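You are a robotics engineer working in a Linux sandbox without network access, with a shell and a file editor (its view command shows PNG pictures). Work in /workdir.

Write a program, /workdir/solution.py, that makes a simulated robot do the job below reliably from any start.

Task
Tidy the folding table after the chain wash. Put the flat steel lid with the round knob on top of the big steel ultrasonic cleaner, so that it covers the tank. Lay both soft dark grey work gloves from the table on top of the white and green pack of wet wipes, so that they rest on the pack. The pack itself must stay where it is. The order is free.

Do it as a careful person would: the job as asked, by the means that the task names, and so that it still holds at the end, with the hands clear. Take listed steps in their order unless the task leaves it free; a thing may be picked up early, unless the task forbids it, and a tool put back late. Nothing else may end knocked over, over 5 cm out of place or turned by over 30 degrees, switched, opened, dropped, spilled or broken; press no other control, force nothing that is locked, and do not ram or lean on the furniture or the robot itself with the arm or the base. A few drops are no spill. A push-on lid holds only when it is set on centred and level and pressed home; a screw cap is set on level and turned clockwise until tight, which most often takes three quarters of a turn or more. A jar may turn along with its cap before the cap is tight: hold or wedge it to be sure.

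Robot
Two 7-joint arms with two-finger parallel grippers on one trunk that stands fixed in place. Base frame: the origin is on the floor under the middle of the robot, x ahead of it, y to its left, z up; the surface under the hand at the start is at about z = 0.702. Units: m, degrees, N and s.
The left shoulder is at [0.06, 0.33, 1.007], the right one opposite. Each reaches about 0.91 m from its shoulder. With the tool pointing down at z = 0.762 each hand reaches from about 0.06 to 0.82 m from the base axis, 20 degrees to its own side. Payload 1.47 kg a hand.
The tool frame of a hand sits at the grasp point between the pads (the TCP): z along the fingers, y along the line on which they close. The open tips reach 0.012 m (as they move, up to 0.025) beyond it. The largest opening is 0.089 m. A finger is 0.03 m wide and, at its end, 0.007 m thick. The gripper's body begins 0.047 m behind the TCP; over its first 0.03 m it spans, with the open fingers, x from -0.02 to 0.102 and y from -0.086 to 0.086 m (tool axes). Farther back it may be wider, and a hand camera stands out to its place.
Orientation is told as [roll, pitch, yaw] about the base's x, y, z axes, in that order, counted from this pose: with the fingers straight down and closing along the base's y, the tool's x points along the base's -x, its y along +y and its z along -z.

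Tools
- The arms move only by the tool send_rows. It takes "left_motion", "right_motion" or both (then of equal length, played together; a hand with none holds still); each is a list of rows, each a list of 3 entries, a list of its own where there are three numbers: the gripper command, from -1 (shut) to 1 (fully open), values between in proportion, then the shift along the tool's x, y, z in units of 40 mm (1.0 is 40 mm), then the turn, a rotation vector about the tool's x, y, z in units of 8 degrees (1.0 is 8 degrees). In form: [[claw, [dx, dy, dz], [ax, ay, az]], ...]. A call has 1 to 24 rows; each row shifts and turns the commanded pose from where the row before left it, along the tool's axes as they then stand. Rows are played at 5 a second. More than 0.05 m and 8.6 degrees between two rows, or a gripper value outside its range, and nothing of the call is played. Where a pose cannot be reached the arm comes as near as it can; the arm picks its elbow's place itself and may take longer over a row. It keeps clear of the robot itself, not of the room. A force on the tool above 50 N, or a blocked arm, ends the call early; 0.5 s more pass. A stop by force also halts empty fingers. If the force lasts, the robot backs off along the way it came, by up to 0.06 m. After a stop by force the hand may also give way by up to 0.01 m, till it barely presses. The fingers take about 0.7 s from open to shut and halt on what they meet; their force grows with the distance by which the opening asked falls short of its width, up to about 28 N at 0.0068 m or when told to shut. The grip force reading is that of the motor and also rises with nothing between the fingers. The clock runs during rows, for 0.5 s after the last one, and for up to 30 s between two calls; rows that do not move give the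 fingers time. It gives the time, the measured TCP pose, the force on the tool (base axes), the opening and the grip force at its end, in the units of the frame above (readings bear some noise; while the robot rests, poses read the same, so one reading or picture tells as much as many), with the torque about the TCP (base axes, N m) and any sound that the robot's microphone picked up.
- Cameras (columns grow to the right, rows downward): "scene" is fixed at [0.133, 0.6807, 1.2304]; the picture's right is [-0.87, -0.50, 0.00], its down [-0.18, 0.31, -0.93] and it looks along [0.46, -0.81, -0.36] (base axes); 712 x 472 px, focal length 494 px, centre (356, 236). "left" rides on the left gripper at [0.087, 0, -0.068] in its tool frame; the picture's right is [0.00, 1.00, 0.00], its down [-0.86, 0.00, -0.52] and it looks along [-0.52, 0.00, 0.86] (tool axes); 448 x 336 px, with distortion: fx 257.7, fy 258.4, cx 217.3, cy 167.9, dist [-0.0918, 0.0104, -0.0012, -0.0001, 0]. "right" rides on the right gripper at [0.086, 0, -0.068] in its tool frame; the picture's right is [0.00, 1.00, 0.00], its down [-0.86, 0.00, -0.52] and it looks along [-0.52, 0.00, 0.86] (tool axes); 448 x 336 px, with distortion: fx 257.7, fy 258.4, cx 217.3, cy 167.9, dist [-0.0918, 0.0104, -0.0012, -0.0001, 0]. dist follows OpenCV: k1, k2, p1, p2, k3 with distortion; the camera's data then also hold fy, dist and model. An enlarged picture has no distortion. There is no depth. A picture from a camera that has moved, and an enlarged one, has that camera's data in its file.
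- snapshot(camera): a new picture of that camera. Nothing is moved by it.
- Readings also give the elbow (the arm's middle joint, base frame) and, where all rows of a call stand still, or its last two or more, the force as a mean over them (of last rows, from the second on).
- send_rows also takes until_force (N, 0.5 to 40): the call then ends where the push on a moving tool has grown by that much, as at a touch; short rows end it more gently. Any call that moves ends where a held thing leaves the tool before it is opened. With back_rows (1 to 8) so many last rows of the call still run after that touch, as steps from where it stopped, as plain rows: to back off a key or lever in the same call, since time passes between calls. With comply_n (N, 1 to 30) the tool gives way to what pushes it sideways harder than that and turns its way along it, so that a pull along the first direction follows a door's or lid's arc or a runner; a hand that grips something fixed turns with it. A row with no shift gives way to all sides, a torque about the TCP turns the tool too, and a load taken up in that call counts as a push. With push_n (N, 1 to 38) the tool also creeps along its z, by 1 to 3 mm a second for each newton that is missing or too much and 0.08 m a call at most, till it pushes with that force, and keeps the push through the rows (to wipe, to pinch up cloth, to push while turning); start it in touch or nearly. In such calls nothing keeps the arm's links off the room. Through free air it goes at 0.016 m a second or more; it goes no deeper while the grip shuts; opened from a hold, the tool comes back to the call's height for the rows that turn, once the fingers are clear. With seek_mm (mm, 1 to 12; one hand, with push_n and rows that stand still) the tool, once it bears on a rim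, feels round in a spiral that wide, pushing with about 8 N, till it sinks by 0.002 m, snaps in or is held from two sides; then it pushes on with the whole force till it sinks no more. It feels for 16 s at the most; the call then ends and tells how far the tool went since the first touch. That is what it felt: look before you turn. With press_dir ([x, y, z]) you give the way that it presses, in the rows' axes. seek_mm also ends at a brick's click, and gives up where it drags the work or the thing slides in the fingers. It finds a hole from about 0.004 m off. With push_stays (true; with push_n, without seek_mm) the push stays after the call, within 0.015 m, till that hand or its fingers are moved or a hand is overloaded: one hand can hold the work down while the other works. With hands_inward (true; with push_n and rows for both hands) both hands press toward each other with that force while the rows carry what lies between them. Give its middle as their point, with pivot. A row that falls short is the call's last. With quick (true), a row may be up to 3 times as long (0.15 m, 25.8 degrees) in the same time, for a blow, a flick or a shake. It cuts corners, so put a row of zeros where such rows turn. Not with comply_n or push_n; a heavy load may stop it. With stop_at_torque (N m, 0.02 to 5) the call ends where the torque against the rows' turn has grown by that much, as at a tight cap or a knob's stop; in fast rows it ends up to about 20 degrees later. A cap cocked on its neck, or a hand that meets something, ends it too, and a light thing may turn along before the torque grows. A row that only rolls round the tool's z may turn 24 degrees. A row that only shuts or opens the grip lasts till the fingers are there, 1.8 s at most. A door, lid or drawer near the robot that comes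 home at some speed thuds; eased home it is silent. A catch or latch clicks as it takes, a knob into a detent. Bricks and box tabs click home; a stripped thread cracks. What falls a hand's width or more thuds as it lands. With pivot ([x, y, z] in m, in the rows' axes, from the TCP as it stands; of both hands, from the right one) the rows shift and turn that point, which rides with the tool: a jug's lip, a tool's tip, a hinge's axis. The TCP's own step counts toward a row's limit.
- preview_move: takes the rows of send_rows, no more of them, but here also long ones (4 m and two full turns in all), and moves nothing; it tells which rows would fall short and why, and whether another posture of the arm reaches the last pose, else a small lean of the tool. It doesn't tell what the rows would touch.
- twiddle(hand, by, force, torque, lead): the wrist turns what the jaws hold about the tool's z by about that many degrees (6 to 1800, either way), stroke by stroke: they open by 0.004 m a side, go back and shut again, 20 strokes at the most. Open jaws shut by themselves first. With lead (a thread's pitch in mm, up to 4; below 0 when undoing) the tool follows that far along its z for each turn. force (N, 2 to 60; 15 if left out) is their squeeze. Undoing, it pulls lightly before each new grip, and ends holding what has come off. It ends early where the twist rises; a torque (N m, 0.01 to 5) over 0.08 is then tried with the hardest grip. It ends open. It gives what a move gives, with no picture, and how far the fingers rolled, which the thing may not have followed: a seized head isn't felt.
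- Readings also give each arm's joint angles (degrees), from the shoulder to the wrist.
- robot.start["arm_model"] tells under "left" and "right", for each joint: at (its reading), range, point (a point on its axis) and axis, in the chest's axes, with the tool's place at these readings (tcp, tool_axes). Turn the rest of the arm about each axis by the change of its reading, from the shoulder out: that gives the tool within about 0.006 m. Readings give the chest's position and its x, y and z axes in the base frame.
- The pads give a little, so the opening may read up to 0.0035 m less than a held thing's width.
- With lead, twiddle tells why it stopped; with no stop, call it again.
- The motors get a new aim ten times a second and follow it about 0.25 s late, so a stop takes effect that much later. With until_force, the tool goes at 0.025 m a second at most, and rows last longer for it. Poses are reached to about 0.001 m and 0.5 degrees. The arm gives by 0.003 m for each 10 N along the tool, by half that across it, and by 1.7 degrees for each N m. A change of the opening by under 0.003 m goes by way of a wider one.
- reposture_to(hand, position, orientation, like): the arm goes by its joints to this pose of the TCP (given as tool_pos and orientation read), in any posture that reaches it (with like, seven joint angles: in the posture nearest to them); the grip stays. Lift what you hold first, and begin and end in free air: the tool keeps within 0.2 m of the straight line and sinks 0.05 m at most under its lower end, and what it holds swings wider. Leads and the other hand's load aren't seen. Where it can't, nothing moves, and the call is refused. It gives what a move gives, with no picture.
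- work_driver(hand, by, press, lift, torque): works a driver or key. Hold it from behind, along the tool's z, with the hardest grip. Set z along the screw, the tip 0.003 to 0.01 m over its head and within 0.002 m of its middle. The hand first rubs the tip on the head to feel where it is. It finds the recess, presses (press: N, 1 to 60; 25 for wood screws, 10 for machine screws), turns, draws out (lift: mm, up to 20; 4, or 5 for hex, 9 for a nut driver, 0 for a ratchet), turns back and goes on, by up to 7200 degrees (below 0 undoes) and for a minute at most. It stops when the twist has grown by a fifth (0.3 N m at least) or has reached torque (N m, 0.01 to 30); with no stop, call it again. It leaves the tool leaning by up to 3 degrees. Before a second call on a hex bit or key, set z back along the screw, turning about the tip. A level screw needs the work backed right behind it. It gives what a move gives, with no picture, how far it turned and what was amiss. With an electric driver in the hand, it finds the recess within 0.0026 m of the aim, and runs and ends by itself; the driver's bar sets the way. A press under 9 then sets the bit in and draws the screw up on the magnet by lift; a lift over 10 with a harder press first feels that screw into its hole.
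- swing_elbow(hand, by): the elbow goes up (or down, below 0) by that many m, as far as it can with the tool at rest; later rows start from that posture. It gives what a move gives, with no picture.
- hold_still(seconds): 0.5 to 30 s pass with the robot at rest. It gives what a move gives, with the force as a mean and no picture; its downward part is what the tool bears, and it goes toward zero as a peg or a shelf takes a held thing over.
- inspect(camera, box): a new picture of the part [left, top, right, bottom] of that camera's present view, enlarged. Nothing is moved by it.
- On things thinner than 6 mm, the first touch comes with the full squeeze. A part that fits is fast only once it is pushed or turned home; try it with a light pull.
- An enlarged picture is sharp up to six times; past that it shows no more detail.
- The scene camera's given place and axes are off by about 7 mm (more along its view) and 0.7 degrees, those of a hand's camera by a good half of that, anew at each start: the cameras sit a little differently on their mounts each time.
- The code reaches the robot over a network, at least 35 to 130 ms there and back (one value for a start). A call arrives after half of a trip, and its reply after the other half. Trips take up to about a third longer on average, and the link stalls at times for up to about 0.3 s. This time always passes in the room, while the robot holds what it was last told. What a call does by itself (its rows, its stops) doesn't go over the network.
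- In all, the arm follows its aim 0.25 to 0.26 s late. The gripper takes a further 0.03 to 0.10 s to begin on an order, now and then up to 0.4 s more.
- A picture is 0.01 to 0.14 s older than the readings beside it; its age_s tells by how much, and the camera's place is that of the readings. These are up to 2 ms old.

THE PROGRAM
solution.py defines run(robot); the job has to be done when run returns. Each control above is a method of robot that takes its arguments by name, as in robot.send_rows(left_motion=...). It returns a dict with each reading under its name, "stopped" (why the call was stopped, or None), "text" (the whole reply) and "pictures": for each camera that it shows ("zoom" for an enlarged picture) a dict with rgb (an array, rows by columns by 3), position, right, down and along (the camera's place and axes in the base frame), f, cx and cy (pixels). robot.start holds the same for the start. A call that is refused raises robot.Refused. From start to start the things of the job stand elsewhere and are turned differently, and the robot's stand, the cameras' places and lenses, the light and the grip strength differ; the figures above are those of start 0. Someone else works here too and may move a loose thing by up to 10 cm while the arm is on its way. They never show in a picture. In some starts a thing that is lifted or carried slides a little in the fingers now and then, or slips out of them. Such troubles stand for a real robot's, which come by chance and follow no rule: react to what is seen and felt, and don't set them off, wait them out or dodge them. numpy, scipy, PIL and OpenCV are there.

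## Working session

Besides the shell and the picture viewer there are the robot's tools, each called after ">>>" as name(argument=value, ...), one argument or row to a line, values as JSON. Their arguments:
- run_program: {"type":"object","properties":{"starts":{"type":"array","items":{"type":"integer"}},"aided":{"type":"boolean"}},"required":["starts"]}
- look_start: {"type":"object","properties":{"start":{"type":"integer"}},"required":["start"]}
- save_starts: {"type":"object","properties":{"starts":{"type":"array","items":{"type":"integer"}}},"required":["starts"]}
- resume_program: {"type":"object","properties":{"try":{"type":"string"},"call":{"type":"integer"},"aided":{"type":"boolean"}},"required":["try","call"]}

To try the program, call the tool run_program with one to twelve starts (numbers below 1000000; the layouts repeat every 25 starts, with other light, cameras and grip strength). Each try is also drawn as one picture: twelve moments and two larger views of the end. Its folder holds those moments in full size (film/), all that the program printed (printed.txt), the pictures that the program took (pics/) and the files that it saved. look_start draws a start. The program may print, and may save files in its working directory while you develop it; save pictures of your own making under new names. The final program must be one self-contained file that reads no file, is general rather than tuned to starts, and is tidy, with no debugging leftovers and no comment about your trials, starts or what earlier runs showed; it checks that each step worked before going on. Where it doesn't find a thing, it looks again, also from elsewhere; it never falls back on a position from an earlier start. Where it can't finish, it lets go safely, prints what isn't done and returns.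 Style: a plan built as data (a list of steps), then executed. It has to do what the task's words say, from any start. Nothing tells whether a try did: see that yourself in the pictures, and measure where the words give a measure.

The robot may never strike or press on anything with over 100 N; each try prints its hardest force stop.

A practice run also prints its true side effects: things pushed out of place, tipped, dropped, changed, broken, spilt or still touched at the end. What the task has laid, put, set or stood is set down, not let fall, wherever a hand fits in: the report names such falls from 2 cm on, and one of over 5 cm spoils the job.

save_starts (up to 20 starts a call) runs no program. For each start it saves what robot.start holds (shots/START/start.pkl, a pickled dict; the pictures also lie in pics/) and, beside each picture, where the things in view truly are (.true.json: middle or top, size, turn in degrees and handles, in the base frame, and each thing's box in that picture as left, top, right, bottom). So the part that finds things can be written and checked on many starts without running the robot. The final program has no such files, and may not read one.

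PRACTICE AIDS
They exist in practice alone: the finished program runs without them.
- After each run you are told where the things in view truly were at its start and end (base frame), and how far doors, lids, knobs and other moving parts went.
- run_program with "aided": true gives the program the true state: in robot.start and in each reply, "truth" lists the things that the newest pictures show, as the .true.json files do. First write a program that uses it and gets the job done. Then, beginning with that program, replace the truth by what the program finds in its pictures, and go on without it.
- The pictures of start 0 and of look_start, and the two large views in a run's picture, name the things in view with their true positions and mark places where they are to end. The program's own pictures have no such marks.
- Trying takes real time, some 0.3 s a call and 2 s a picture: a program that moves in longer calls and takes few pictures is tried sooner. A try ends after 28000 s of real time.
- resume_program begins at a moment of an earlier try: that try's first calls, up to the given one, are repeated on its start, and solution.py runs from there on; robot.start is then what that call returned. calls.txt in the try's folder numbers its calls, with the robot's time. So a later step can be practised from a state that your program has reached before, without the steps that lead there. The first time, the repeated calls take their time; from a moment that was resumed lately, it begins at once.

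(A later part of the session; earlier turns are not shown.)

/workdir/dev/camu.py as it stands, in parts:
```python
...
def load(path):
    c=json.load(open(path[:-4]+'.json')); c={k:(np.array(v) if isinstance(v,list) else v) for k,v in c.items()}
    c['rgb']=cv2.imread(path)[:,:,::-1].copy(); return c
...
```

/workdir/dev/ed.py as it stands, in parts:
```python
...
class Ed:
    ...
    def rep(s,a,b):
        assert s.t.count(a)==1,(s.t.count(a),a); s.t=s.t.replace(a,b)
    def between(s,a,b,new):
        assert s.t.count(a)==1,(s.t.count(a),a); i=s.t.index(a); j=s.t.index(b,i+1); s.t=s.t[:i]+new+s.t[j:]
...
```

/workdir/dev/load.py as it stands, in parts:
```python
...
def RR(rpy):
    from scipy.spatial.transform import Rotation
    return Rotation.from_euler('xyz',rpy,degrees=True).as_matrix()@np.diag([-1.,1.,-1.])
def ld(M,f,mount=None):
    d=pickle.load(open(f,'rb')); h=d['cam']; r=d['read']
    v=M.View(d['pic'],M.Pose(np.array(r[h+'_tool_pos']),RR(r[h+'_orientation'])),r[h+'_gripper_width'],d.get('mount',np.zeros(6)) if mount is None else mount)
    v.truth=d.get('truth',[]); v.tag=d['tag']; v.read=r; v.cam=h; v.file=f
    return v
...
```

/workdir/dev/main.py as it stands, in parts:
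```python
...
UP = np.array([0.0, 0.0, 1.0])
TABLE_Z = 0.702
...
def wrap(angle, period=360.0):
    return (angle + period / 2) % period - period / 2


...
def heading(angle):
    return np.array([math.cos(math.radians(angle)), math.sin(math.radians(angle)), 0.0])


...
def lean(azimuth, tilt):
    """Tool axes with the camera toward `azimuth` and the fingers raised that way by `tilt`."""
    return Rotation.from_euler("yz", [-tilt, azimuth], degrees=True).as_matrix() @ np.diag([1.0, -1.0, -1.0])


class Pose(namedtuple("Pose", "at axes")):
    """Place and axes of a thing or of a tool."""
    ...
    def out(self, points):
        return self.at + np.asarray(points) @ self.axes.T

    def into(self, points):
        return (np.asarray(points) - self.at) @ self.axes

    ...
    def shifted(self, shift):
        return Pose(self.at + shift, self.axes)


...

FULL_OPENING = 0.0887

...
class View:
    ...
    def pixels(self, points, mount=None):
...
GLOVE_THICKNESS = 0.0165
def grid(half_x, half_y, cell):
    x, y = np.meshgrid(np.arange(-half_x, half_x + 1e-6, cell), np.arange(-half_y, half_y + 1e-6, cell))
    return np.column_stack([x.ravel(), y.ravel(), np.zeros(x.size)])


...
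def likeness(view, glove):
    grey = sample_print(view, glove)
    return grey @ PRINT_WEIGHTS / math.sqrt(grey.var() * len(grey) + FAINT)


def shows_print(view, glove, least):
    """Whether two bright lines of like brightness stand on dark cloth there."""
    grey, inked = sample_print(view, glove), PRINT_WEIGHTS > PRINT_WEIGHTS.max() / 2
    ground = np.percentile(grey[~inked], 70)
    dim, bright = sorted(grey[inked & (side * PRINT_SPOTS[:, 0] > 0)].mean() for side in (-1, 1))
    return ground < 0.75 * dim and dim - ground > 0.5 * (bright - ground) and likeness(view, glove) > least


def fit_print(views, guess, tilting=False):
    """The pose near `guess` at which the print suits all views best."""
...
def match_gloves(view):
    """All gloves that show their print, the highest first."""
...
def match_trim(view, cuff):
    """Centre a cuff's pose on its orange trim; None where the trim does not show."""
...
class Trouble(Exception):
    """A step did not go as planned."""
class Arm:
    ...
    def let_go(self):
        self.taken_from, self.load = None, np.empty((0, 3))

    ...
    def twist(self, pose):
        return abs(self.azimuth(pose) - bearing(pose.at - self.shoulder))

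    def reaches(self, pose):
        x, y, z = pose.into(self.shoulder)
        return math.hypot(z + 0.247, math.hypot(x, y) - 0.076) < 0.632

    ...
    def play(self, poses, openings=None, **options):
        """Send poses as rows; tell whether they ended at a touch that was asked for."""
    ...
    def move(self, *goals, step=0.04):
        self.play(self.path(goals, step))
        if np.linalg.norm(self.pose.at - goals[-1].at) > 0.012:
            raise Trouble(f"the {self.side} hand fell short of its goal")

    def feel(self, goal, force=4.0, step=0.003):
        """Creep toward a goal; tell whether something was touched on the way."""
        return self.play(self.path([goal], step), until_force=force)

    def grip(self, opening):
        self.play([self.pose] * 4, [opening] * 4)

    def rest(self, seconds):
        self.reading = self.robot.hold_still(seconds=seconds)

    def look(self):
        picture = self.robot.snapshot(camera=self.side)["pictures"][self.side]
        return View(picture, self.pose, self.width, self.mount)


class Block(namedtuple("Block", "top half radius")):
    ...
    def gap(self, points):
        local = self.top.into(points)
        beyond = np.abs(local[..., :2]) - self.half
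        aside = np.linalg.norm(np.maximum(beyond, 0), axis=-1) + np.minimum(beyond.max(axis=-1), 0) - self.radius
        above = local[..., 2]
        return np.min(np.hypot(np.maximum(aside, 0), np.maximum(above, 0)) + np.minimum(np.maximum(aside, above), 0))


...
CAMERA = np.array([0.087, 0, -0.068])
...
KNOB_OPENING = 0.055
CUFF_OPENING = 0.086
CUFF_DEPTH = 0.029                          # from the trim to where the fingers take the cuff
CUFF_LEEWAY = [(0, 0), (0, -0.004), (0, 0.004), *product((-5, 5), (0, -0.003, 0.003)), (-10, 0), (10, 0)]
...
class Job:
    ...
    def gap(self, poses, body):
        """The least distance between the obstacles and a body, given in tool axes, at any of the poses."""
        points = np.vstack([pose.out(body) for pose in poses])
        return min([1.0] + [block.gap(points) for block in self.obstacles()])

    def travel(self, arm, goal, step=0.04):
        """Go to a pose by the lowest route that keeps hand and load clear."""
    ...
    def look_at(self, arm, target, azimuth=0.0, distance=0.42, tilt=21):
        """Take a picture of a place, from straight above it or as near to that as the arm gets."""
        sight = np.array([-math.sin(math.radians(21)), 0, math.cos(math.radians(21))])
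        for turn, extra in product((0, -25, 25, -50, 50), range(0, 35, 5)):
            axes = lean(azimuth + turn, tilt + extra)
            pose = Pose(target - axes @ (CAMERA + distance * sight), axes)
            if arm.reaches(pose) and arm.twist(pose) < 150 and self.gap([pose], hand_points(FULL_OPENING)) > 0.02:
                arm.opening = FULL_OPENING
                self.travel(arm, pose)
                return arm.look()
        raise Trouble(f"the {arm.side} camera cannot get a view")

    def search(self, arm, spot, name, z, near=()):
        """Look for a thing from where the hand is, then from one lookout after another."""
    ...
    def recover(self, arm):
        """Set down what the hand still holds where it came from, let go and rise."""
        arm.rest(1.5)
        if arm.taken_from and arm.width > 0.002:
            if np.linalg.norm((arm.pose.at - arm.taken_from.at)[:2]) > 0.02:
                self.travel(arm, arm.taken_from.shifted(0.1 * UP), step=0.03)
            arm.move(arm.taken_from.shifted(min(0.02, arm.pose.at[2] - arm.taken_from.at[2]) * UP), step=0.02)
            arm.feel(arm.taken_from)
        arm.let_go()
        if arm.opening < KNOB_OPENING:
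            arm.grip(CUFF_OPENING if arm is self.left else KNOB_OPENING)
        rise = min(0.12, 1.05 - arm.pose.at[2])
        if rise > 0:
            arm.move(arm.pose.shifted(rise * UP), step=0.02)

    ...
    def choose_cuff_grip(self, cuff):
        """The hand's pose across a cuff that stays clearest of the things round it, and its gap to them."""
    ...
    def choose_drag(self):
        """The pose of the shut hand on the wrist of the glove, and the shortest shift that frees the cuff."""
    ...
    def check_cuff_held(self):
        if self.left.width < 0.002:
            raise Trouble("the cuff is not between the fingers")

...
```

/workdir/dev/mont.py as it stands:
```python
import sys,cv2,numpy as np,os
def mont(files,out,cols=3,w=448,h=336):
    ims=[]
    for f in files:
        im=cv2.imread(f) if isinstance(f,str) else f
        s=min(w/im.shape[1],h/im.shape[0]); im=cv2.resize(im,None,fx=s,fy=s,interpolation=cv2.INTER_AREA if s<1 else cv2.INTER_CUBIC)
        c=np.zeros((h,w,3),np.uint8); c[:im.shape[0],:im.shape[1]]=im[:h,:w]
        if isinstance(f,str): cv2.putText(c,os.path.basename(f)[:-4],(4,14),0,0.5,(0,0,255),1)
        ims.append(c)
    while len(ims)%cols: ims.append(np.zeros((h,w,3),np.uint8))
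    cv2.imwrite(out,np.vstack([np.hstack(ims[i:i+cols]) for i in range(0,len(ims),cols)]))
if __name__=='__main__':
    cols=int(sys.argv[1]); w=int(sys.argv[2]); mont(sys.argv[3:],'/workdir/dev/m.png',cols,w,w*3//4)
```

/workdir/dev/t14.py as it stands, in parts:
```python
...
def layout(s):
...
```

```bash
cd /workdir/dev; sed -n 800,1200p main.py; cat wrap.py; cat mk.sh; cat gl.py; cat ed.py
```

```text
        self.check_knob_held()
        arm = self.right
        view, expected = arm.look(), arm.pose.carrying(self.held_lid)
        for slack in 0.005, 0.012, 0.025:
            lid = fit_outline([view], LID_EDGES, expected, HELD, slack)[0]
            if support(view, FLANGE_EDGES, lid)[0] > 0.7:
                self.held_lid = arm.pose.inverse().carrying(lid)
                return self.seat.shifted(rise * UP).carrying(self.held_lid.inverse())
        raise Trouble("the lid has shifted too far in the fingers")

    def carry_lid(self):
        arm = self.right
        arm.move(arm.pose.shifted(0.04 * UP), step=0.015)
        goal = self.place_for_hand(0.04)
        arm.move(arm.pose.shifted(np.clip(goal.at[2] - arm.pose.at[2], 0, 0.15) * UP), step=0.03)
        self.travel(arm, goal, step=0.03)

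    def seat_lid(self):
        arm = self.right
        arm.move(self.place_for_hand(0.017), step=0.008)
        home = self.place_for_hand(0.0)
        arm.move(home.shifted(0.015 * UP), step=0.005)
        arm.feel(home.shifted(-0.005 * UP), step=0.0015)
        for radius in 0.003, 0.0055:
            if arm.pose.at[2] > home.at[2] + 0.002:
                self.ease_in(radius)
        arm.let_go()
        arm.grip(KNOB_OPENING)
        arm.move(arm.pose.shifted(0.04 * UP - 0.03 * arm.pose.axes[:, 2]), step=0.02)

    def ease_in(self, radius):
        """Circle under a light push till the lid's recess drops into the tank."""
        here = self.right.pose
        circle = [here.nudged(np.r_[radius * min(1, k / 12) * heading(52 * k), 0, 0, 6 * radius * math.sin(1.3 * k)])
                  for k in range(21)]
        self.right.play([here, *circle, here, here], push_n=3, comply_n=4, press_dir=(-UP @ here.axes).tolist())

    def lid_is_seated(self, arm):
        if self.held_lid is None:
            return False
        view = self.view_of_tank(arm)
        lid = fit_outline([view], LID_EDGES, self.seat, FREE, 0.012)[0]
        if not is_lid(view, lid):
            return False
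        self.lid, offset = lid, self.seat.into(lid.at)
        return np.linalg.norm(offset[:2]) < 0.005 and offset[2] < 0.003 and lid.slope < 1.3

    # The gloves

    def on_pack(self, glove):
        middle = self.pack.into(glove.out([0.01, 0, 0]))
        return middle[2] > -0.005 and bool(np.all(np.abs(middle[:2]) < PACK_HALF - [0.06, 0.022]))

    def gloves_are_laid(self):
        """Look down on the pack and the table round it. A glove that lies a layer higher hides the other one."""
        view = self.look_at(self.left, self.pack.at, 0, 0.33)
        gloves = match_gloves(view)
        score, pack = match_pack(view, self.pack.at, 0.25)
        covered = any(glove.at[2] > PACK_Z - 0.02 for glove in gloves)
        if score > 0.6 and not covered or score > 0.45 and np.linalg.norm(pack.at - self.pack.at) > 0.02:
            self.pack = pack
        self.laid = [glove for glove in gloves if self.on_pack(glove)]
        stacked = len(gloves) == len(self.laid) == 1 and gloves[0].at[2] > PACK_Z + 1.85 * GLOVE_THICKNESS
        return len(self.laid) >= 2 or stacked

    def spot_loose_glove(self, view):
        return next((glove for glove in match_gloves(view) if not self.on_pack(glove)), None)

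    def find_glove(self):
        """Two close views of the print give a glove's place, height and slope, and its trim gives the cuff."""
        arm, views = self.left, []
        near = [self.glove.at] if self.glove else []
        glove = self.search(arm, self.spot_loose_glove, "a glove that is not on the pack", TABLE_Z, near)
        for distance, tilt in (0.27, 28), (0.23, 2):
            views.append(self.look_at(arm, glove.out([-0.045, 0, 0]), glove.yaw, distance, tilt))
            close = [seen for seen in match_gloves(views[-1]) if np.linalg.norm(seen.at - glove.at) < 0.06]
            if not close:
                raise Trouble("the glove is not where it was")
            glove = close[0]
        glove = fit_print(views, glove)
        sloping = fit_print(views, glove, tilting=True)
        self.glove = glove = sloping if sloping.slope > 10 else glove
        if not all(shows_print(view, glove, LEAST_LIKENESS) for view in views):
            raise Trouble("the views of the glove do not agree")
        cuff = Pose(glove.out([-CUFF_TO_PRINT, 0, 0]), glove.axes)
        cuff = match_trim(views[-1], cuff) or cuff
        self.cuff = cuff.shifted(max(0.0, TABLE_Z + GLOVE_THICKNESS - cuff.at[2]) * UP)

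    def choose_cuff_grip(self, cuff):
        """The hand's pose across a cuff that stays clearest of the things round it, and its gap to them."""
        arm, body, options = self.left, hand_points(CUFF_OPENING), []
        for depth, (turn, aside), tilt in product((0, -0.005, 0.005), CUFF_LEEWAY, (0, -5, 5, 10, 20)):
            axes = cuff.axes @ lean(turn, tilt)
            tips = cuff.out([CUFF_DEPTH + depth, aside,
                             0.0005 - GLOVE_THICKNESS - self.dig + 0.011 * math.sin(math.radians(abs(tilt)))])
            tips[2] = max(tips[2], TABLE_Z)
            pose = Pose(tips - tip_reach(CUFF_OPENING) * axes[:, 2], axes)
            if arm.reaches(pose) and arm.reaches(pose.shifted(0.09 * UP)) and arm.twist(pose) < 165:
                gap = self.gap([pose.shifted(0.008 * UP), pose.shifted(0.04 * UP)], body[body[:, 2] > 0])
                gap = min(gap, self.gap([pose, pose.shifted(0.04 * UP)], body[body[:, 2] <= 0]))
                repeats = sum(np.linalg.norm(pose.out(body) - other.out(body), axis=1).max() < 0.015
                              for other in self.blocked_grips)
                merit = (min(gap, 0.012) - 0.0003 * abs(turn) - 0.0003 * abs(tilt) - 0.4 * abs(depth)
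                         - 0.6 * abs(aside) - 0.004 * repeats)
                options.append((merit, pose, gap))
        if not options:
            raise Trouble("the glove is out of reach")
        return max(options, key=lambda option: option[0])[1:]

    def choose_drag(self):
        """The pose of the shut hand on the wrist of the glove, and the shortest shift that frees the cuff."""
        arm, cuff, options = self.left, self.cuff, []
        shut, wide = hand_points(0), hand_points(CUFF_OPENING)
        on_table = Pose(np.r_[cuff.out([CUFF_DEPTH, 0, 0])[:2], TABLE_Z + 0.013], lean(cuff.yaw, 0))
        back = grid(0.07, 0.04, 0.02) + [0.065, 0, 0]
        for distance, way in product((0.02, 0.035, 0.05, 0.07), range(75, 286, 15)):
            shift = distance * heading(cuff.yaw + way)
            room = min(0.015, self.gap([on_table.shifted(shift)], wide))
            rubbing = min(0.0, self.gap([cuff.shifted(shift)], back) + 0.005)
            for turn in 0, -45, 45, -90, 90:
                axes = lean(cuff.yaw + turn, 0)
                pose = Pose(cuff.out([0.04, 0, 0]) - tip_reach(0) * axes[:, 2], axes)
                ends = [pose.shifted(-0.005 * UP), pose.shifted(shift - 0.005 * UP), pose.shifted(0.06 * UP)]
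                if all(map(arm.reaches, ends)) and arm.twist(pose) < 150:
                    crowding = min(0.0, self.gap(ends, shut) - 0.01)
                    options.append((room + 0.5 * rubbing + 2 * crowding - 0.08 * distance - 1e-5 * abs(turn), pose, shift))
        if not options:
            raise Trouble("the glove is out of reach")
        return max(options, key=lambda option: option[0])[1:]

    def make_room(self):
        """Where the open hand does not fit round the cuff, drag the glove to a freer place with shut finger tips."""
        arm = self.left
        for _ in range(2):
            if self.choose_cuff_grip(self.cuff)[1] > 0.003 and len(self.blocked_grips) < 2:
                return
            contact, shift = self.choose_drag()
            arm.grip(0)
            self.travel(arm, contact.shifted(0.03 * UP), step=0.025)
            arm.move(contact.shifted(0.008 * UP), step=0.008)
            if not arm.feel(contact.shifted(-0.012 * UP), force=2, step=0.001):
                raise Trouble("the glove is not where it was")
            here = arm.pose
            arm.play([here, here, *arm.path([here.shifted(shift)], 0.005)], push_n=5)
            arm.move(arm.pose.shifted(0.06 * UP), step=0.02)
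            self.blocked_grips = []
            self.find_glove()

    def grasp_glove(self):
        arm = self.left
        grasp, gap = self.choose_cuff_grip(self.cuff)
        if gap < -0.005:
            raise Trouble("the glove lies too close to other things")
        arm.opening = CUFF_OPENING
        self.travel(arm, grasp.shifted(0.04 * UP), step=0.025)
        arm.feel(grasp, force=3)
        cuff = match_trim(arm.look(), self.cuff)
        if cuff is None or np.linalg.norm(cuff.at - self.cuff.at) > 0.01:
            raise Trouble("the glove is not where it was")
        if arm.pose.at[2] > grasp.at[2] + 0.004 + 0.0015 * len(self.blocked_grips):
            self.blocked_grips.append(grasp)
            raise Trouble("the fingers met something above the cuff")
        self.pinch_cuff()
        arm.move(arm.pose.shifted(0.08 * UP), step=0.02)
        self.check_cuff_held()
        self.blocked_grips, self.dig = [], 0.0

    def pinch_cuff(self):
        """Shut the fingers with their tips level, toward the side with more room."""
        arm = self.left
        start = arm.pose
        gaps = [self.gap([start.shifted(-GLOVE_THICKNESS * UP)], finger_points(CUFF_OPENING, side)) for side in (-1, 1)]
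        freer = np.clip((gaps[1] - gaps[0]) / 0.04, -1, 1)
        openings = [0.08, 0.072, 0.064, 0.056, 0.046, 0.035, 0.024, 0.012, 0, 0, 0]
        arm.play([start.shifted(start.axes @ [0, freer * (CUFF_OPENING - max(opening, 0.012)) / 2,
                                              tip_reach(CUFF_OPENING) - tip_reach(opening)])
                  for opening in openings], openings)
        arm.taken_from, arm.load = arm.pose, GLOVE_LOAD @ lean(0, 8)
        if arm.width > 0.02 and self.dig > -0.005:
            self.dig -= 0.003
            raise Trouble("the fingers hold more than one cuff")
        if arm.width < 0.005 and self.dig < 0.005:
            self.dig += 0.003
            raise Trouble("the fingers hold too little of the cuff")

    def check_cuff_held(self):
        if self.left.width < 0.002:
            raise Trouble("the cuff is not between the fingers")

    def beds(self, end, side):
        """Poses of the hand that lay a glove on one half of the pack, each with its cost and the glove's middle."""
        arm, body, options = self.left, hand_points(CUFF_OPENING), []
        along = Pose.level(*self.pack.at, self.pack.yaw + end)
        for aside, tilt in product(np.arange(0.04, -0.02, -0.005), (15, 8)):
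            start, middle = along.out([[-0.118, side * aside, 0], [-0.008, side * (0.022 + 0.2 * aside), 0]])
            bed = Pose.level(*start, bearing(middle - start))
            pose = Pose(bed.out([CUFF_DEPTH - 0.004, 0, 0.035]), lean(bed.yaw, tilt))
            if arm.reaches(pose) and arm.reaches(pose.shifted(0.11 * UP)) and arm.twist(pose) < 150:
                crowding = max(0.0, 0.014 - self.gap([pose.shifted(0.04 * UP)], body))
                options.append((4 * crowding + 0.5 * (0.04 - aside) + 0.0002 * (15 - tilt), pose, middle))
        return options

    def choose_bed(self):
        """The first glove takes the more cramped half, so that the second one has room beside it."""
        halves = {(end, side): self.beds(end, side) for end, side in product((0, 180), (-1, 1))}
        options = []
        for (end, side), beds in halves.items():
            other_half = min([0.05] + [bed[0] for bed in halves[end, -side]])
            for cost, pose, middle in beds:
                cost += 0.00005 * abs(self.left.azimuth(pose) - self.left.azimuth(self.left.pose))
                for glove in self.laid:
                    apart = abs((self.pack.into(glove.at) - self.pack.into(middle))[1])
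                    cost += 1.5 * max(0.0, 0.06 - apart) + 0.01 * (abs(wrap(glove.yaw - pose.yaw)) > 90)
                options.append((cost if self.laid else cost + 2 * other_half + 0.001 * side, pose))
        if not options:
            raise Trouble("the pack is out of reach")
        return min(options, key=lambda option: option[0])[1]

    def lay_glove(self):
        arm = self.left
        release = self.choose_bed()
        self.travel(arm, release.shifted(0.1 * UP), step=0.03)
        self.check_cuff_held()
        arm.move(release.shifted(0.015 * UP), step=0.015)
        touched = arm.feel(release.shifted(-0.022 * UP), force=3, step=0.002)
        self.check_cuff_held()
        if not touched:
            raise Trouble("the pack is not under the glove")
        arm.let_go()
        arm.play([arm.pose.shifted(0.004 * UP)] * 4, [CUFF_OPENING] * 4)
        arm.move(arm.pose.shifted(0.09 * UP), step=0.015)


# ------------------------------------------------------------------ the plan

Task = namedtuple("Task", "name arm goal steps tries vital", defaults=[2, False])


def make_plan(job):
    left, right = job.left, job.right
    cover_tank = [job.find_lid, job.grasp_lid, job.carry_lid, job.seat_lid]
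    park_left = Task("take the left hand away", left, left.is_parked, [partial(job.park, left)])
    park_right = Task("take the right hand away", right, right.is_parked, [partial(job.park, right)])
    return [
        Task("find the pack", left, lambda: job.pack, [job.find_pack]),
        park_left,
        Task("calibrate the right camera", right, lambda: right.mount.any(), [job.calibrate_right_camera], 3),
        Task("find the cleaner", right, lambda: job.rim, [job.find_cleaner], 3, vital=True),
        Task("put the lid on the cleaner", right, partial(job.lid_is_seated, right), cover_tank, 7),
        park_right,
        Task("calibrate the left camera", left, lambda: left.mount.any(), [job.calibrate_left_camera]),
        Task("find the pot", left, lambda: job.pot, [job.find_pot]),
        Task("find the pack", left, lambda: job.pack, [job.find_pack], vital=True),
        Task("lay both gloves on the pack", left, job.gloves_are_laid,
             [job.find_glove, job.make_room, job.grasp_glove, job.lay_glove], 12),
        park_left,
        Task("leave the lid on the cleaner", right, partial(job.lid_is_seated, right), cover_tank, 3),
        park_right,
    ]


def carry_out(job, task):
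    """Go through a task's steps till its goal is seen to hold."""
    for tries_left in range(task.tries, -1, -1):
        try:
            if task.goal():
                return True
            for step in task.steps if tries_left else []:
                step()
        except Trouble as trouble:
            print(f"{task.name}: {trouble}")
            try:
                job.recover(task.arm)
            except Trouble as further:
                print(f"{task.name}: while letting go, {further}")
    return False


def run(robot):
    job = Job(robot)
    plan, undone = make_plan(job), []
    for index, task in enumerate(plan):
        if not carry_out(job, task):
            undone += plan[index:] if task.vital else [task]
            if task.vital:
                break
    if undone:
        print("Not done: " + "; ".join(task.name for task in undone))
    else:
        print("The lid covers the tank and both gloves lie on the pack.")


# ---- dev wrapper
import pickle, sys, traceback
_LOG=open('log.txt','w'); _N=[0]; _T={}
def log(*a): print(*a,file=_LOG,flush=True)
def _r(v,k=1000): return np.round(np.asarray(v,float)*k,1).tolist()
def _ps(p): return None if p is None else (_r(p.at),round(p.yaw,1),round(math.degrees(math.acos(min(1,abs(p.axes[2,2])))),1))
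def _caller():
    return '>'.join([f.name for f in traceback.extract_stack() if hasattr(Job,f.name) and f.name!='__init__'][:3])
def _tr(r):
    out=[]
    for t in r.get('truth',[]):
        if t['name']=='steel lid': out.append(('lid',[round(x*1000) for x in t['centre']],t['yaw'],t['tilt']))
        if t['name']=='wet wipes pack': out.append(('pack',[round(x*1000) for x in t['centre']],t['yaw']))
        if t['name']=='work glove': out.append(('gl',[round(x*1000) for x in t['centre']],t['top_z']))
    new=[o for o in out if o not in _T.get('last',[])]; _T['last']=(_T.get('last',[]) if not new else [])+out
    return new or ''
class _Rob:
    def __init__(s,r): s.r=r; s.start=r.start; s.Refused=r.Refused; s.last=r.start
    def send_rows(s,**k):
        s.last=L=s.r.send_rows(**k); h='left' if 'left_motion' in k else 'right'
        log(' ',_caller(),len(k[h+'_motion']),'t',L['time_s'],_r(L[h+'_tool_pos']),L[h+'_orientation'],'F',L[h+'_ft_force'],'w',L[h+'_gripper_width'],(L['stopped'] or '')[:90],*[L[v] for v in L if 'sound' in v or 'hear' in v],_tr(L))
        return L
    def hold_still(s,**k): s.last=s.r.hold_still(**k); return s.last
    def snapshot(s,camera):
        r=s.r.snapshot(camera=camera); _N[0]+=1; tag=_caller().split('>')[0]
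        pickle.dump({'pic':r['pictures'][camera],'truth':r.get('truth',[]),'tag':tag,'cam':camera,'mount':getattr(_J[0],camera).mount,'read':{k:v for k,v in s.last.items() if k not in('pictures','truth','text','arm_model')}},open(f'v{_N[0]:02d}_{tag}.pkl','wb'))
        log('  pic',_N[0],_caller(),_tr(r)); return r
_J=[None]
def _hook(name):
    f=getattr(Job,name)
    def g(s,*a,**k):
        try: r=f(s,*a,**k)
        except Trouble as e: log('TROUBLE',name,e); raise
        if name.startswith('choose'): log('STEP',name,[_ps(x) if isinstance(x,Pose) else _r(x) for x in ([r] if isinstance(r,Pose) else r)])
        else: log('STEP',name,*[f'{k}={_ps(getattr(s,k))}' for k in('rim','pack','pot','lid','cuff') if k in name or (k,name) in(('rim','find_cleaner'),('cuff','find_glove'),('pack','gloves_are_laid'))],*([r] if r is not None else []),*([[(_r(s.pack.into(p.at)),round(wrap(p.yaw-s.pack.yaw))) for p in s.laid]] if 'laid' in name else []),*([_r(s.left.mount),_r(s.right.mount)] if 'calib' in name else []))
        return r
    g.__name__=name; setattr(Job,name,g)
for _n in list(vars(Job)):
    if _n.startswith(('find_','calibrate','grasp','carry','seat_','lid_is','gloves_are','lay_','choose','ease','make_room','pinch','recover')): _hook(_n)
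_init=Job.__init__
def _i(s,r): _init(s,r); _J[0]=s
Job.__init__=_i
_run=run
def run(robot): _run(_Rob(robot))
#!/bin/bash
cd /workdir/dev; cat main.py wrap.py $1 > ../solution.py; python -m pyflakes main.py 2>/dev/null; python -c "import ast;ast.parse(open('../solution.py').read())"

_plan=make_plan
def make_plan(job):
    t=[t for t in job.left.robot.start['truth'] if t['name']=='cleaner rim'][0]
    job.rim=Pose.level(*t['top'],t['yaw']); P=_plan(job)
    return [P[0],P[5],*P[6:11]]
P='/workdir/dev/main.py'
class Ed:
    def __init__(s): s.t=open(P).read()
    def rep(s,a,b):
        assert s.t.count(a)==1,(s.t.count(a),a); s.t=s.t.replace(a,b)
    def between(s,a,b,new):
        assert s.t.count(a)==1,(s.t.count(a),a); i=s.t.index(a); j=s.t.index(b,i+1); s.t=s.t[:i]+new+s.t[j:]
    def __enter__(s): return s
    def __exit__(s,e,*a):
        if e is None: open(P,'w').write(s.t)
```

```bash
cd /workdir/dev; cat load.py; ls ../runs; ls ../runs/014_start22 | head -80
```

```text
import pickle,glob,sys,json,cv2,numpy as np
sys.path.insert(0,'/workdir/dev')
from mont import mont
def RR(rpy):
    from scipy.spatial.transform import Rotation
    return Rotation.from_euler('xyz',rpy,degrees=True).as_matrix()@np.diag([-1.,1.,-1.])
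def ld(M,f,mount=None):
    d=pickle.load(open(f,'rb')); h=d['cam']; r=d['read']
    v=M.View(d['pic'],M.Pose(np.array(r[h+'_tool_pos']),RR(r[h+'_orientation'])),r[h+'_gripper_width'],d.get('mount',np.zeros(6)) if mount is None else mount)
    v.truth=d.get('truth',[]); v.tag=d['tag']; v.read=r; v.cam=h; v.file=f
    return v
def tr(v,name): return [t for t in v.truth if t['name']==name]
def draw(v,edges=None,pose=None,s=2):
    im=v.rgb[:,:,::-1].astype(np.uint8).copy(); im[v.clear==0]=im[v.clear==0]//2+np.array([60,0,0],np.uint8)
    im=cv2.resize(im,None,fx=s,fy=s,interpolation=cv2.INTER_CUBIC)
    if edges is not None:
        for u in v.pixels(pose.out(edges[:,:3])):
            cv2.circle(im,tuple(((u+.5)*s-.5).round().astype(int).tolist()),1,(0,0,255),-1)
    return im
003_start0
004_start0
005_start0
006_start4
007_start4
008_start4
009_start1
009_start2
009_start3
009_start4
010_start3
011_start3
012_start0
013_start0
013_start1
013_start2
014_start22
014_start7
015_start7
016_start7
017_start7
018_start7
019_start7
020_start7
calls.txt
film
film.png
log.txt
pics
printed.txt
solution.py
v01_find_pack.pkl
v02_calibrate_left_camera.pkl
v03_calibrate_left_camera.pkl
v04_find_pot.pkl
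v05_find_pot.pkl
v06_find_pot.pkl
v07_gloves_are_laid.pkl
v08_find_glove.pkl
v09_find_glove.pkl
v10_find_glove.pkl
v11_make_room.pkl
v12_make_room.pkl
v13_make_room.pkl
v14_grasp_glove.pkl
v15_gloves_are_laid.pkl
v16_find_glove.pkl
v17_find_glove.pkl
v18_find_glove.pkl
v19_grasp_glove.pkl
v20_gloves_are_laid.pkl
v21_find_glove.pkl
v22_find_glove.pkl
v23_find_glove.pkl
v24_grasp_glove.pkl
v25_gloves_are_laid.pkl
v26_find_glove.pkl
v27_find_glove.pkl
v28_find_glove.pkl
v29_grasp_glove.pkl
v30_gloves_are_laid.pkl
v31_find_glove.pkl
v32_find_glove.pkl
v33_find_glove.pkl
v34_find_glove.pkl
v35_find_glove.pkl
v36_find_glove.pkl
v37_find_glove.pkl
v38_find_glove.pkl
v39_gloves_are_laid.pkl
v40_find_glove.pkl
v41_find_glove.pkl
v42_find_glove.pkl
v43_find_glove.pkl
v44_find_glove.pkl
v45_find_glove.pkl
v46_find_glove.pkl
v47_find_glove.pkl
v48_gloves_are_laid.pkl
v49_find_glove.pkl
v50_find_glove.pkl
v51_find_glove.pkl
v52_find_glove.pkl
v53_find_glove.pkl
v54_find_glove.pkl
v55_find_glove.pkl
v56_find_glove.pkl
v57_gloves_are_laid.pkl
v58_find_glove.pkl
v59_find_glove.pkl
v60_find_glove.pkl
v61_find_glove.pkl
v62_find_glove.pkl
v63_find_glove.pkl
v64_gloves_are_laid.pkl
v65_find_glove.pkl
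v66_find_glove.pkl
v67_find_glove.pkl
v68_find_glove.pkl
v69_find_glove.pkl
v70_find_glove.pkl
v71_gloves_are_laid.pkl
v72_find_glove.pkl
v73_find_glove.pkl
```

```bash
cd /workdir/dev; cat > t15.py <<'E'
import main as M, glob, re, numpy as np
from load import *
for d in sorted(glob.glob('../runs/01[234]_*')):
    fs=sorted(glob.glob(d+'/v*.pkl'),key=lambda f:int(re.search(r'/v(\d+)_',f).group(1)))
    for i,f in enumerate(fs):
        if 'grasp_glove' in f:
            vs=[ld(M,g) for g in fs[i-2:i]]; v=ld(M,f)
            tool=M.Pose(np.array(v.read['left_tool_pos']),RR(v.read['left_orientation']))
            gl=[g for g in M.match_gloves(vs[-1]) if np.linalg.norm((g.at-tool.at)[:2])<0.11]
            if not gl: print(f,'none'); continue
            g=M.fit_print(vs,gl[0]); h=M.fit_print([v],g); 
            px=v.pixels(g.out(M.PRINT_SPOTS))
            cuff=M.Pose(g.out([-M.CUFF_TO_PRINT,0,0]),g.axes); c=M.match_trim(v,cuff)
            print(f[8:],'like %.2f -> %.2f'%(M.likeness(v,g),M.likeness(v,h)),M.shows_print(v,h,0.5),np.round(g.into(h.at)*1000,1),'dyaw %.1f'%M.wrap(h.yaw-g.yaw),'rows',px[:,1].min().round(),'trim',None if c is None else np.round(cuff.into(c.at)*1000,1))
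E
python t15.py
```

```text
012_start0/v54_grasp_glove.pkl like 0.61 -> 0.62 True [-0.2 -0.8 -0.6] dyaw 0.0 rows -44.0 trim [ 2.2 -0.   0. ]
012_start0/v59_grasp_glove.pkl like 0.59 -> 0.59 True [0.7 0.4 1.2] dyaw 0.2 rows -73.0 trim [ 1.9 -0.   0. ]
012_start0/v64_grasp_glove.pkl like 0.77 -> 0.78 True [-0.4 -0.5 -0.7] dyaw -0.8 rows -33.0 trim [ 1.7 -0.   0. ]
013_start0/v28_grasp_glove.pkl like 0.58 -> 0.59 True [0.2 0.1 1.9] dyaw 0.1 rows -48.0 trim [ 0.8 -0.   0. ]
013_start0/v34_grasp_glove.pkl like 0.57 -> 0.59 True [ 0.6 -0.4 -1.2] dyaw 1.2 rows -49.0 trim [3. 0. 0.]
013_start0/v40_grasp_glove.pkl like 0.60 -> 0.61 True [ 0.5 -0.2 -0.7] dyaw -0.7 rows -53.0 trim [ 1.7 -0.   0. ]
013_start0/v46_grasp_glove.pkl like 0.59 -> 0.60 True [0.1 0.  1. ] dyaw 0.2 rows -47.0 trim [ 0.8 -0.   0. ]
013_start0/v52_grasp_glove.pkl like 0.57 -> 0.59 True [ 0.6 -0.9 -1. ] dyaw -0.3 rows -71.0 trim [1.1 0.  0. ]
013_start1/v27_grasp_glove.pkl like 0.63 -> 0.63 True [ 0.5  0.  -1.1] dyaw 0.6 rows -75.0 trim [2. 0. 0.]
013_start1/v32_grasp_glove.pkl like 0.61 -> 0.62 True [ 0.7 -0.4 -0.7] dyaw 0.1 rows -105.0 trim [0.4 0.  0. ]
013_start2/v27_grasp_glove.pkl like 0.63 -> 0.63 True [ 0.1 -0.2 -0.2] dyaw -0.3 rows -143.0 trim [ 1.9 -0.   0. ]
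013_start2/v33_grasp_glove.pkl like 0.64 -> 0.65 True [-0.2  0.2 -0.4] dyaw 0.8 rows -107.0 trim [-2.1 -0.   0. ]
013_start2/v38_grasp_glove.pkl like 0.64 -> 0.65 True [ 0.1  0.4 -1.5] dyaw 0.4 rows -84.0 trim [1.9 0.  0. ]
014_start22/v14_grasp_glove.pkl like 0.75 -> 0.78 True [-0.4  0.5 -2.5] dyaw 0.4 rows -16.0 trim None
014_start22/v19_grasp_glove.pkl like 0.77 -> 0.77 True [-0.7 -0.  -0.4] dyaw 0.8 rows -18.0 trim None
014_start22/v24_grasp_glove.pkl like 0.53 -> 0.76 True [-0.6  4.2  1.1] dyaw -0.5 rows -19.0 trim None
014_start22/v29_grasp_glove.pkl like 0.77 -> 0.78 True [0.2 0.5 0.4] dyaw 0.7 rows -18.0 trim [1. 0. 0.]
014_start7/v18_grasp_glove.pkl like 0.60 -> 0.63 True [ 0.5  0.7 -2.1] dyaw 0.6 rows -125.0 trim [5.4 0.  0. ]
014_start7/v23_grasp_glove.pkl like 0.57 -> 0.64 True [ 1.6 -0.6 -1.4] dyaw 0.7 rows -67.0 trim None
014_start7/v28_grasp_glove.pkl like 0.56 -> 0.63 True [-0.4 -1.6 -7.9] dyaw -0.5 rows -58.0 trim None
014_start7/v33_grasp_glove.pkl like 0.70 -> 0.80 True [ -0.5  -1.4 -10.1] dyaw 0.2 rows -45.0 trim None
014_start7/v53_grasp_glove.pkl like 0.62 -> 0.64 True [ 0.4 -0.5 -3.7] dyaw 1.5 rows -48.0 trim None
```

View /workdir/start0/pics/000_scene.png

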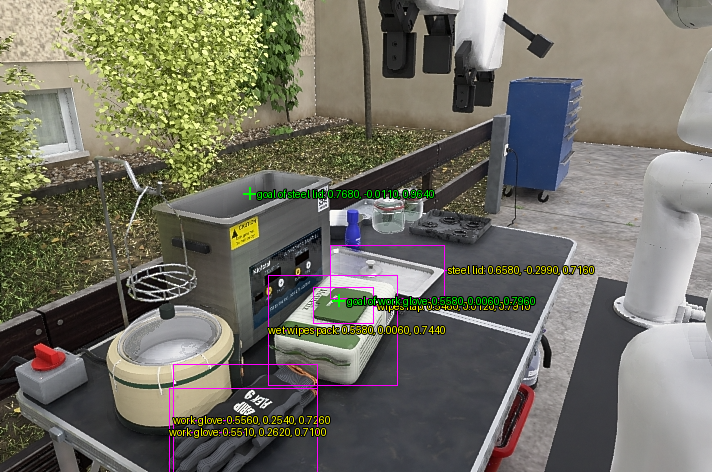

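```bash
cd /workdir/dev; cat t14.py; python - <<'E'
import json,glob
d=json.load(open(sorted(glob.glob('/workdir/shots/0/pics/*scene*.true.json'))[0]))
for t in (d if isinstance(d,list) else d.get('things',d)): print({k:v for k,v in t.items() if k!='box'})
E
```

```text
from load import *
import main as M, time
def layout(s):
    T=[t for k in('left','right','scene') for t in json.load(open(f'/workdir/shots/{s}/pics/000_{k}.true.json'))['things']]
    g=lambda n:[t for t in T if t['name']==n][0]
    class R: start=pickle.load(open(f'/workdir/shots/{s}/start.pkl','rb'))
    j=M.Job(R); C=np.array(g('cleaner rim')['top'])
    j.rim=M.Pose.level(*C,g('cleaner rim')['yaw']); j.pack=M.Pose.level(*g('wet wipes pack')['centre'][:2],M.PACK_Z,g('wet wipes pack')['yaw'])
    j.lid=M.Pose.level(*g('steel lid')['centre'][:2],M.LID_Z,g('steel lid')['yaw'])
    j.pot=M.Pose.level(C[0]-.063,C[1]+.27,M.POT_Z,0)
    j.cuff=M.Pose.level(C[0]-.2255,C[1]+.160,.735,81.5)
    return j
def put(arm,P):
    from scipy.spatial.transform import Rotation
    arm.reading=dict(arm.reading); arm.reading[arm.side+'_tool_pos']=P.at.tolist(); arm.reading[arm.side+'_orientation']=Rotation.from_matrix(P.axes@np.diag([-1.,1,-1])).as_euler('xyz',degrees=True).tolist()
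def tilt(P): return round(np.degrees(np.arcsin(P.axes[2,0])))
if __name__=='__main__':
  for s in range(25):
    j=layout(s); a=j.left; t0=time.time(); grip,seat=j.choose_knob_grip(); t1=time.time()
    g,gap=j.choose_cuff_grip(j.cuff); out=[]
    moves=[]
    a.move=lambda *G,step=0: moves.append(G)
    for k in range(2):
        put(a,g.shifted([-.037,0,.09])); a.opening=0; a.reading['left_gripper_width']=.012; a.load=M.GLOVE_LOAD@M.lean(0,8)
        b=j.choose_bed(); j.travel(a,b.shifted(.1*M.UP)); L=j.pack.into(b.at); gl=M.Pose.level(*b.out([0,0,0])[:2],.81,b.yaw); gl=M.Pose(gl.out([.08,0,0]),gl.axes)
        out.append((round(a.azimuth(b)),round(L[1]*1000),tilt(b),round(j.gap([b.shifted(.04*M.UP)],M.hand_points(.086))*1000),len(moves[-1]),round(max(p.at[2] for p in moves[-1]),2))); j.laid=[gl]
    print(s,'pack',(j.pack.at-j.rim.at)[:2].round(2),round(j.pack.yaw),'knob',tilt(grip),'cuff gap',round(gap*1000),round(g.yaw-81.5),tilt(g),(j.cuff.into(g.at)[:2]*1000).round(),str(out).replace('np.float64','').replace(' ',''),round(t1-t0,1),round(time.time()-t1,1))
{'name': 'steel lid', 'centre': [0.658, -0.299, 0.716], 'size': [0.171, 0.326, 0.028], 'yaw': -90.0, 'tilt': 0, 'foot_top_z': [0.702, 0.73], 'handles': [[0.658, -0.299, 0.727]]}
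{'name': 'cleaner rim', 'top': [0.768, -0.011, 0.964], 'size': [0.32, 0.176], 'yaw': -88.0}
{'name': 'work glove', 'centre': [0.556, 0.254, 0.726], 'corners': [[0.606, 0.349, 0.72], [0.546, 0.367, 0.724], [0.516, 0.151, 0.727], [0.579, 0.149, 0.723]], 'top_z': 0.737}
{'name': 'wet wipes pack', 'centre': [0.558, 0.006, 0.744], 'size': [0.25, 0.15, 0.084], 'yaw': 100.0, 'tilt': 0, 'foot_top_z': [0.702, 0.786]}
{'name': 'work glove', 'centre': [0.551, 0.262, 0.71], 'corners': [[0.595, 0.36, 0.707], [0.521, 0.366, 0.706], [0.507, 0.165, 0.707], [0.569, 0.155, 0.711]], 'top_z': 0.72}
{'name': 'wipes flap', 'centre': [0.546, 0.012, 0.791], 'handles': [[0.59, 0.02, 0.792]], 'moves': 'turns', 'axis': [0.18, -0.98, 0.0], 'pivot': [0.505, 0.005, 0.791], 'now': -0.0, 'shut_open': [0.0, 150.0]}
```

```bash
cd /workdir/dev; cp main.py main_v2.py; python - <<'E'
from ed import Ed
with Ed() as e:
    e.rep('''goals[-1].at) > 0.012:''','''goals[-1].at) > 0.02:''')
    e.rep('''    def rest(self, seconds):''','''    def release(self, opening):
        """Open in two orders, since fingers that a stop has halted wait for a changed one."""
        self.let_go()
        self.play([self.pose] * 5, [opening - 0.008] + [opening] * 4)

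    def rest(self, seconds):''')
    e.rep('''CUFF_OPENING = 0.086\n''','')
    e.t=e.t.replace('CUFF_OPENING','FULL_OPENING')
    e.rep('''        for turn, extra in product((0, -25, 25, -50, 50), range(0, 35, 5)):
            axes = lean(azimuth + turn, tilt + extra)
            pose = Pose(target - axes @ (CAMERA + distance * sight), axes)''','''        for turn, farther, extra in product((0, -25, 25, -50, 50, -90, 90, 180), (0, 0.06), range(0, 35, 5)):
            axes = lean(azimuth + turn, tilt + extra)
            pose = Pose(target - axes @ (CAMERA + (distance + farther) * sight), axes)''')
    e.between('''            arm.move(arm.taken_from.shifted(min(0.02''','''        rise = min(0.12''','''            arm.move(arm.taken_from.shifted(min(0.02, arm.pose.at[2] - arm.taken_from.at[2]) * UP), step=0.02)
            arm.feel(arm.taken_from.shifted(0.003 * UP))
        arm.let_go()
        wide = FULL_OPENING if arm is self.left else KNOB_OPENING
        if 0.002 < arm.width < wide - 0.003:
            arm.release(wide)
''')
    e.rep('''        arm.let_go()
        arm.grip(KNOB_OPENING)
''','''        arm.release(KNOB_OPENING)
''')
    e.rep('''            tips = cuff.out([CUFF_DEPTH + depth, aside,
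                             0.0005 - GLOVE_THICKNESS - self.dig + 0.011 * math.sin(math.radians(abs(tilt)))])
            tips[2] = max(tips[2], TABLE_Z)
''','''            tips = cuff.out([CUFF_DEPTH + depth, aside, 0.0005 - GLOVE_THICKNESS - self.dig])
            tips[2] = max(tips[2], TABLE_Z + 0.001) + 0.011 * math.sin(math.radians(abs(tilt)))
''')
    e.between('''        on_table = Pose(np.r_[cuff.out''','''            rubbing =''','''        wrist = np.r_[cuff.out([CUFF_DEPTH, 0, 0])[:2], TABLE_Z + 0.013]
        back = grid(0.07, 0.04, 0.02) + [0.065, 0, 0]
        for distance, way in product((0.03, 0.05, 0.07, 0.09, 0.12), range(90, 271, 15)):
            shift = distance * heading(cuff.yaw + way)
            room = min(0.015, self.gap([Pose(wrist + shift, lean(cuff.yaw + turn, 0)) for turn in (-8, 8)], wide))
''')
    e.rep('''        cuff = match_trim(arm.look(), self.cuff)
        if cuff is None or np.linalg.norm(cuff.at - self.cuff.at) > 0.01:
            raise Trouble("the glove is not where it was")
''','''        view = arm.look()
        glove = fit_print([view], self.glove)
        if not shows_print(view, glove, 0.45) or np.any(np.abs(self.glove.into(glove.at)) > [0.008, 0.008, 0.012]):
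            raise Trouble("the glove is not where it was")
''')
    e.rep("0, 0.035]), lean(bed.yaw, tilt))","0, 0.0265]), lean(bed.yaw, tilt))")
    e.rep("arm.reaches(pose.shifted(0.11 * UP)) and arm.twist(pose) < 150:\n                crowding = max(0.0, 0.014 - self.gap([pose.shifted(0.04 * UP)], body))","arm.reaches(pose.shifted(0.12 * UP)) and arm.twist(pose) < 150:\n                crowding = max(0.0, 0.014 - self.gap([pose.shifted(0.05 * UP)], body))")
    e.between('''        self.travel(arm, release.shifted(0.1 * UP)''','''

# ------------------------------------------------------------------ the plan''','''        self.travel(arm, release.shifted(0.11 * UP), step=0.03)
        self.check_cuff_held()
        arm.move(release.shifted(0.025 * UP), step=0.015)
        if arm.feel(release, force=2.5, step=0.002):
            arm.move(arm.pose.shifted(0.005 * UP), step=0.002)
        self.check_cuff_held()
        arm.release(FULL_OPENING)
        arm.move(arm.pose.shifted(0.09 * UP), step=0.015)
''')
E
python t14.py | cut -c1-170; cat > t16.py <<'E'
from t14 import *
for s in (7,22,0,5):
    j=layout(s); t=time.time(); p,sh=j.choose_drag(); print(s,round(j.choose_cuff_grip(j.cuff)[1]*1000,1),(sh*1000).round(),round(p.yaw),round(j.choose_cuff_grip(j.cuff.shifted(sh))[1]*1000,1),round(time.time()-t,1))
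E
python t16.py
```

```text
0 pack [-0.21  0.02] 100 knob 30 cuff gap 5 0 5 [28. -0.] [(-81,-30,15,19,5,(0.92)),(-75,38,15,32,5,(0.98))] 0.2 1.1
1 pack [-0.27  0.07] 174 knob 16 cuff gap 14 -5 10 [27.  0.] [(-1,38,15,55,5,(0.92)),(-11,-38,15,32,5,(0.98))] 0.2 0.7
2 pack [-0.2   0.01] -88 knob 16 cuff gap 10 0 5 [23.  0.] [(77,-3,8,26,4,(0.92)),(87,-38,8,33,1,(0.92))] 0.1 0.5
3 pack [-0.37 -0.  ] -7 knob 16 cuff gap 14 -5 10 [27.  0.] [(-2,-38,15,55,5,(0.92)),(-12,38,15,32,5,(0.92))] 0.1 0.7
4 pack [-0.42  0.01] 8 knob 40 cuff gap 14 -5 10 [27.  0.] [(13,-38,15,55,5,(0.92)),(3,38,15,32,5,(0.92))] 0.1 0.5
5 pack [-0.26  0.02] 92 knob 20 cuff gap 6 -5 0 [29.  0.] [(97,-38,15,41,4,(0.92)),(87,38,15,32,4,(0.92))] 0.1 0.5
6 pack [-0.3   0.04] -18 knob 16 cuff gap 14 -5 10 [27.  0.] [(-13,-38,15,55,5,(0.92)),(-23,38,15,32,5,(0.98))] 0.1 0.7
7 pack [-0.38  0.1 ] -101 knob 16 cuff gap -3 -10 -5 [35. -0.] [(84,38,15,55,1,(0.92)),(74,-38,15,32,3,(0.92))] 0.1 0.5
8 pack [-0.4   0.09] 113 knob 24 cuff gap 14 -5 10 [27.  0.] [(-62,38,15,55,5,(0.92)),(-72,-38,15,32,5,(0.92))] 0.2 0.6
9 pack [-0.28 -0.01] -6 knob 16 cuff gap 14 -5 10 [27.  0.] [(-1,-38,15,55,5,(0.92)),(-11,38,15,32,5,(0.92))] 0.1 0.6
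10 pack [-0.38  0.01] -138 knob 16 cuff gap 14 -5 10 [27.  0.] [(47,38,15,55,5,(0.92)),(37,-38,15,32,3,(0.92))] 0.2 0.6
11 pack [-0.41 -0.06] 90 knob 20 cuff gap 14 -5 10 [27.  0.] [(-85,38,15,55,5,(0.92)),(-95,-38,15,32,5,(0.92))] 0.1 0.7
12 pack [-0.32 -0.01] -161 knob 16 cuff gap 14 -5 10 [27.  0.] [(24,38,15,55,5,(0.92)),(14,-38,15,32,5,(0.92))] 0.1 0.5
13 pack [-0.42 -0.01] 98 knob 30 cuff gap 14 -5 10 [27.  0.] [(-77,38,15,55,5,(0.92)),(-87,-38,15,32,5,(0.92))] 0.1 0.7
14 pack [-0.4   0.13] -77 knob 16 cuff gap 14 -5 10 [27.  0.] [(-72,-38,15,55,5,(0.98)),(-82,38,15,32,5,(0.98))] 0.2 1.1
15 pack [-0.2   0.01] -88 knob 16 cuff gap 10 0 5 [23.  0.] [(77,-3,8,26,4,(0.92)),(87,-38,8,33,1,(0.92))] 0.2 0.4
16 pack [-0.26  0.01] -34 knob 16 cuff gap 14 -5 10 [27.  0.] [(-29,-38,15,55,5,(0.92)),(-39,38,15,32,5,(0.98))] 0.1 0.7
17 pack [-0.3   0.01] 176 knob 24 cuff gap 14 -5 10 [27.  0.] [(1,38,15,55,5,(0.92)),(-9,-38,15,32,5,(0.92))] 0.1 0.6
18 pack [-0.36 -0.03] 6 knob 16 cuff gap 14 -5 10 [27.  0.] [(11,-38,15,55,5,(0.92)),(1,38,15,32,5,(0.92))] 0.1 0.6
19 pack [-0.2   0.01] -88 knob 16 cuff gap 10 0 5 [23.  0.] [(77,-3,8,26,4,(0.92)),(87,-38,8,33,1,(0.92))] 0.1 0.4
20 pack [-0.25  0.04] -2 knob 16 cuff gap 14 -5 10 [27.  0.] [(3,-38,15,55,5,(0.92)),(-7,38,15,32,5,(0.92))] 0.1 0.6
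21 pack [-0.37  0.01] -162 knob 16 cuff gap 14 -5 10 [27.  0.] [(23,38,15,55,5,(0.92)),(13,-38,15,32,5,(0.92))] 0.2 0.6
22 pack [-0.38  0.07] 85 knob 24 cuff gap 1 -5 0 [29.  0.] [(90,-38,15,55,3,(0.92)),(80,38,15,32,3,(0.92))] 0.1 0.5
23 pack [-0.26  0.01] -146 knob 16 cuff gap 10 0 10 [27.  0.] [(39,38,15,55,5,(0.92)),(29,-38,15,32,5,(0.92))] 0.2 0.7
24 pack [-0.42  0.11] 144 knob 30 cuff gap 14 -5 10 [27.  0.] [(-31,38,15,55,5,(0.92)),(-41,-38,15,32,5,(0.92))] 0.2 0.7
7 -3.2 [  14. -119.    0.] 82 11.8 0.8
22 0.6 [  14. -119.    0.] 82 15.3 1.0
0 5.5 [-49.   7.   0.] 82 21.5 1.3
5 5.8 [-30.   4.   0.] 82 19.5 1.0
```

```bash
cd /workdir/dev; ./mk.sh
```

```text
(no output)
```

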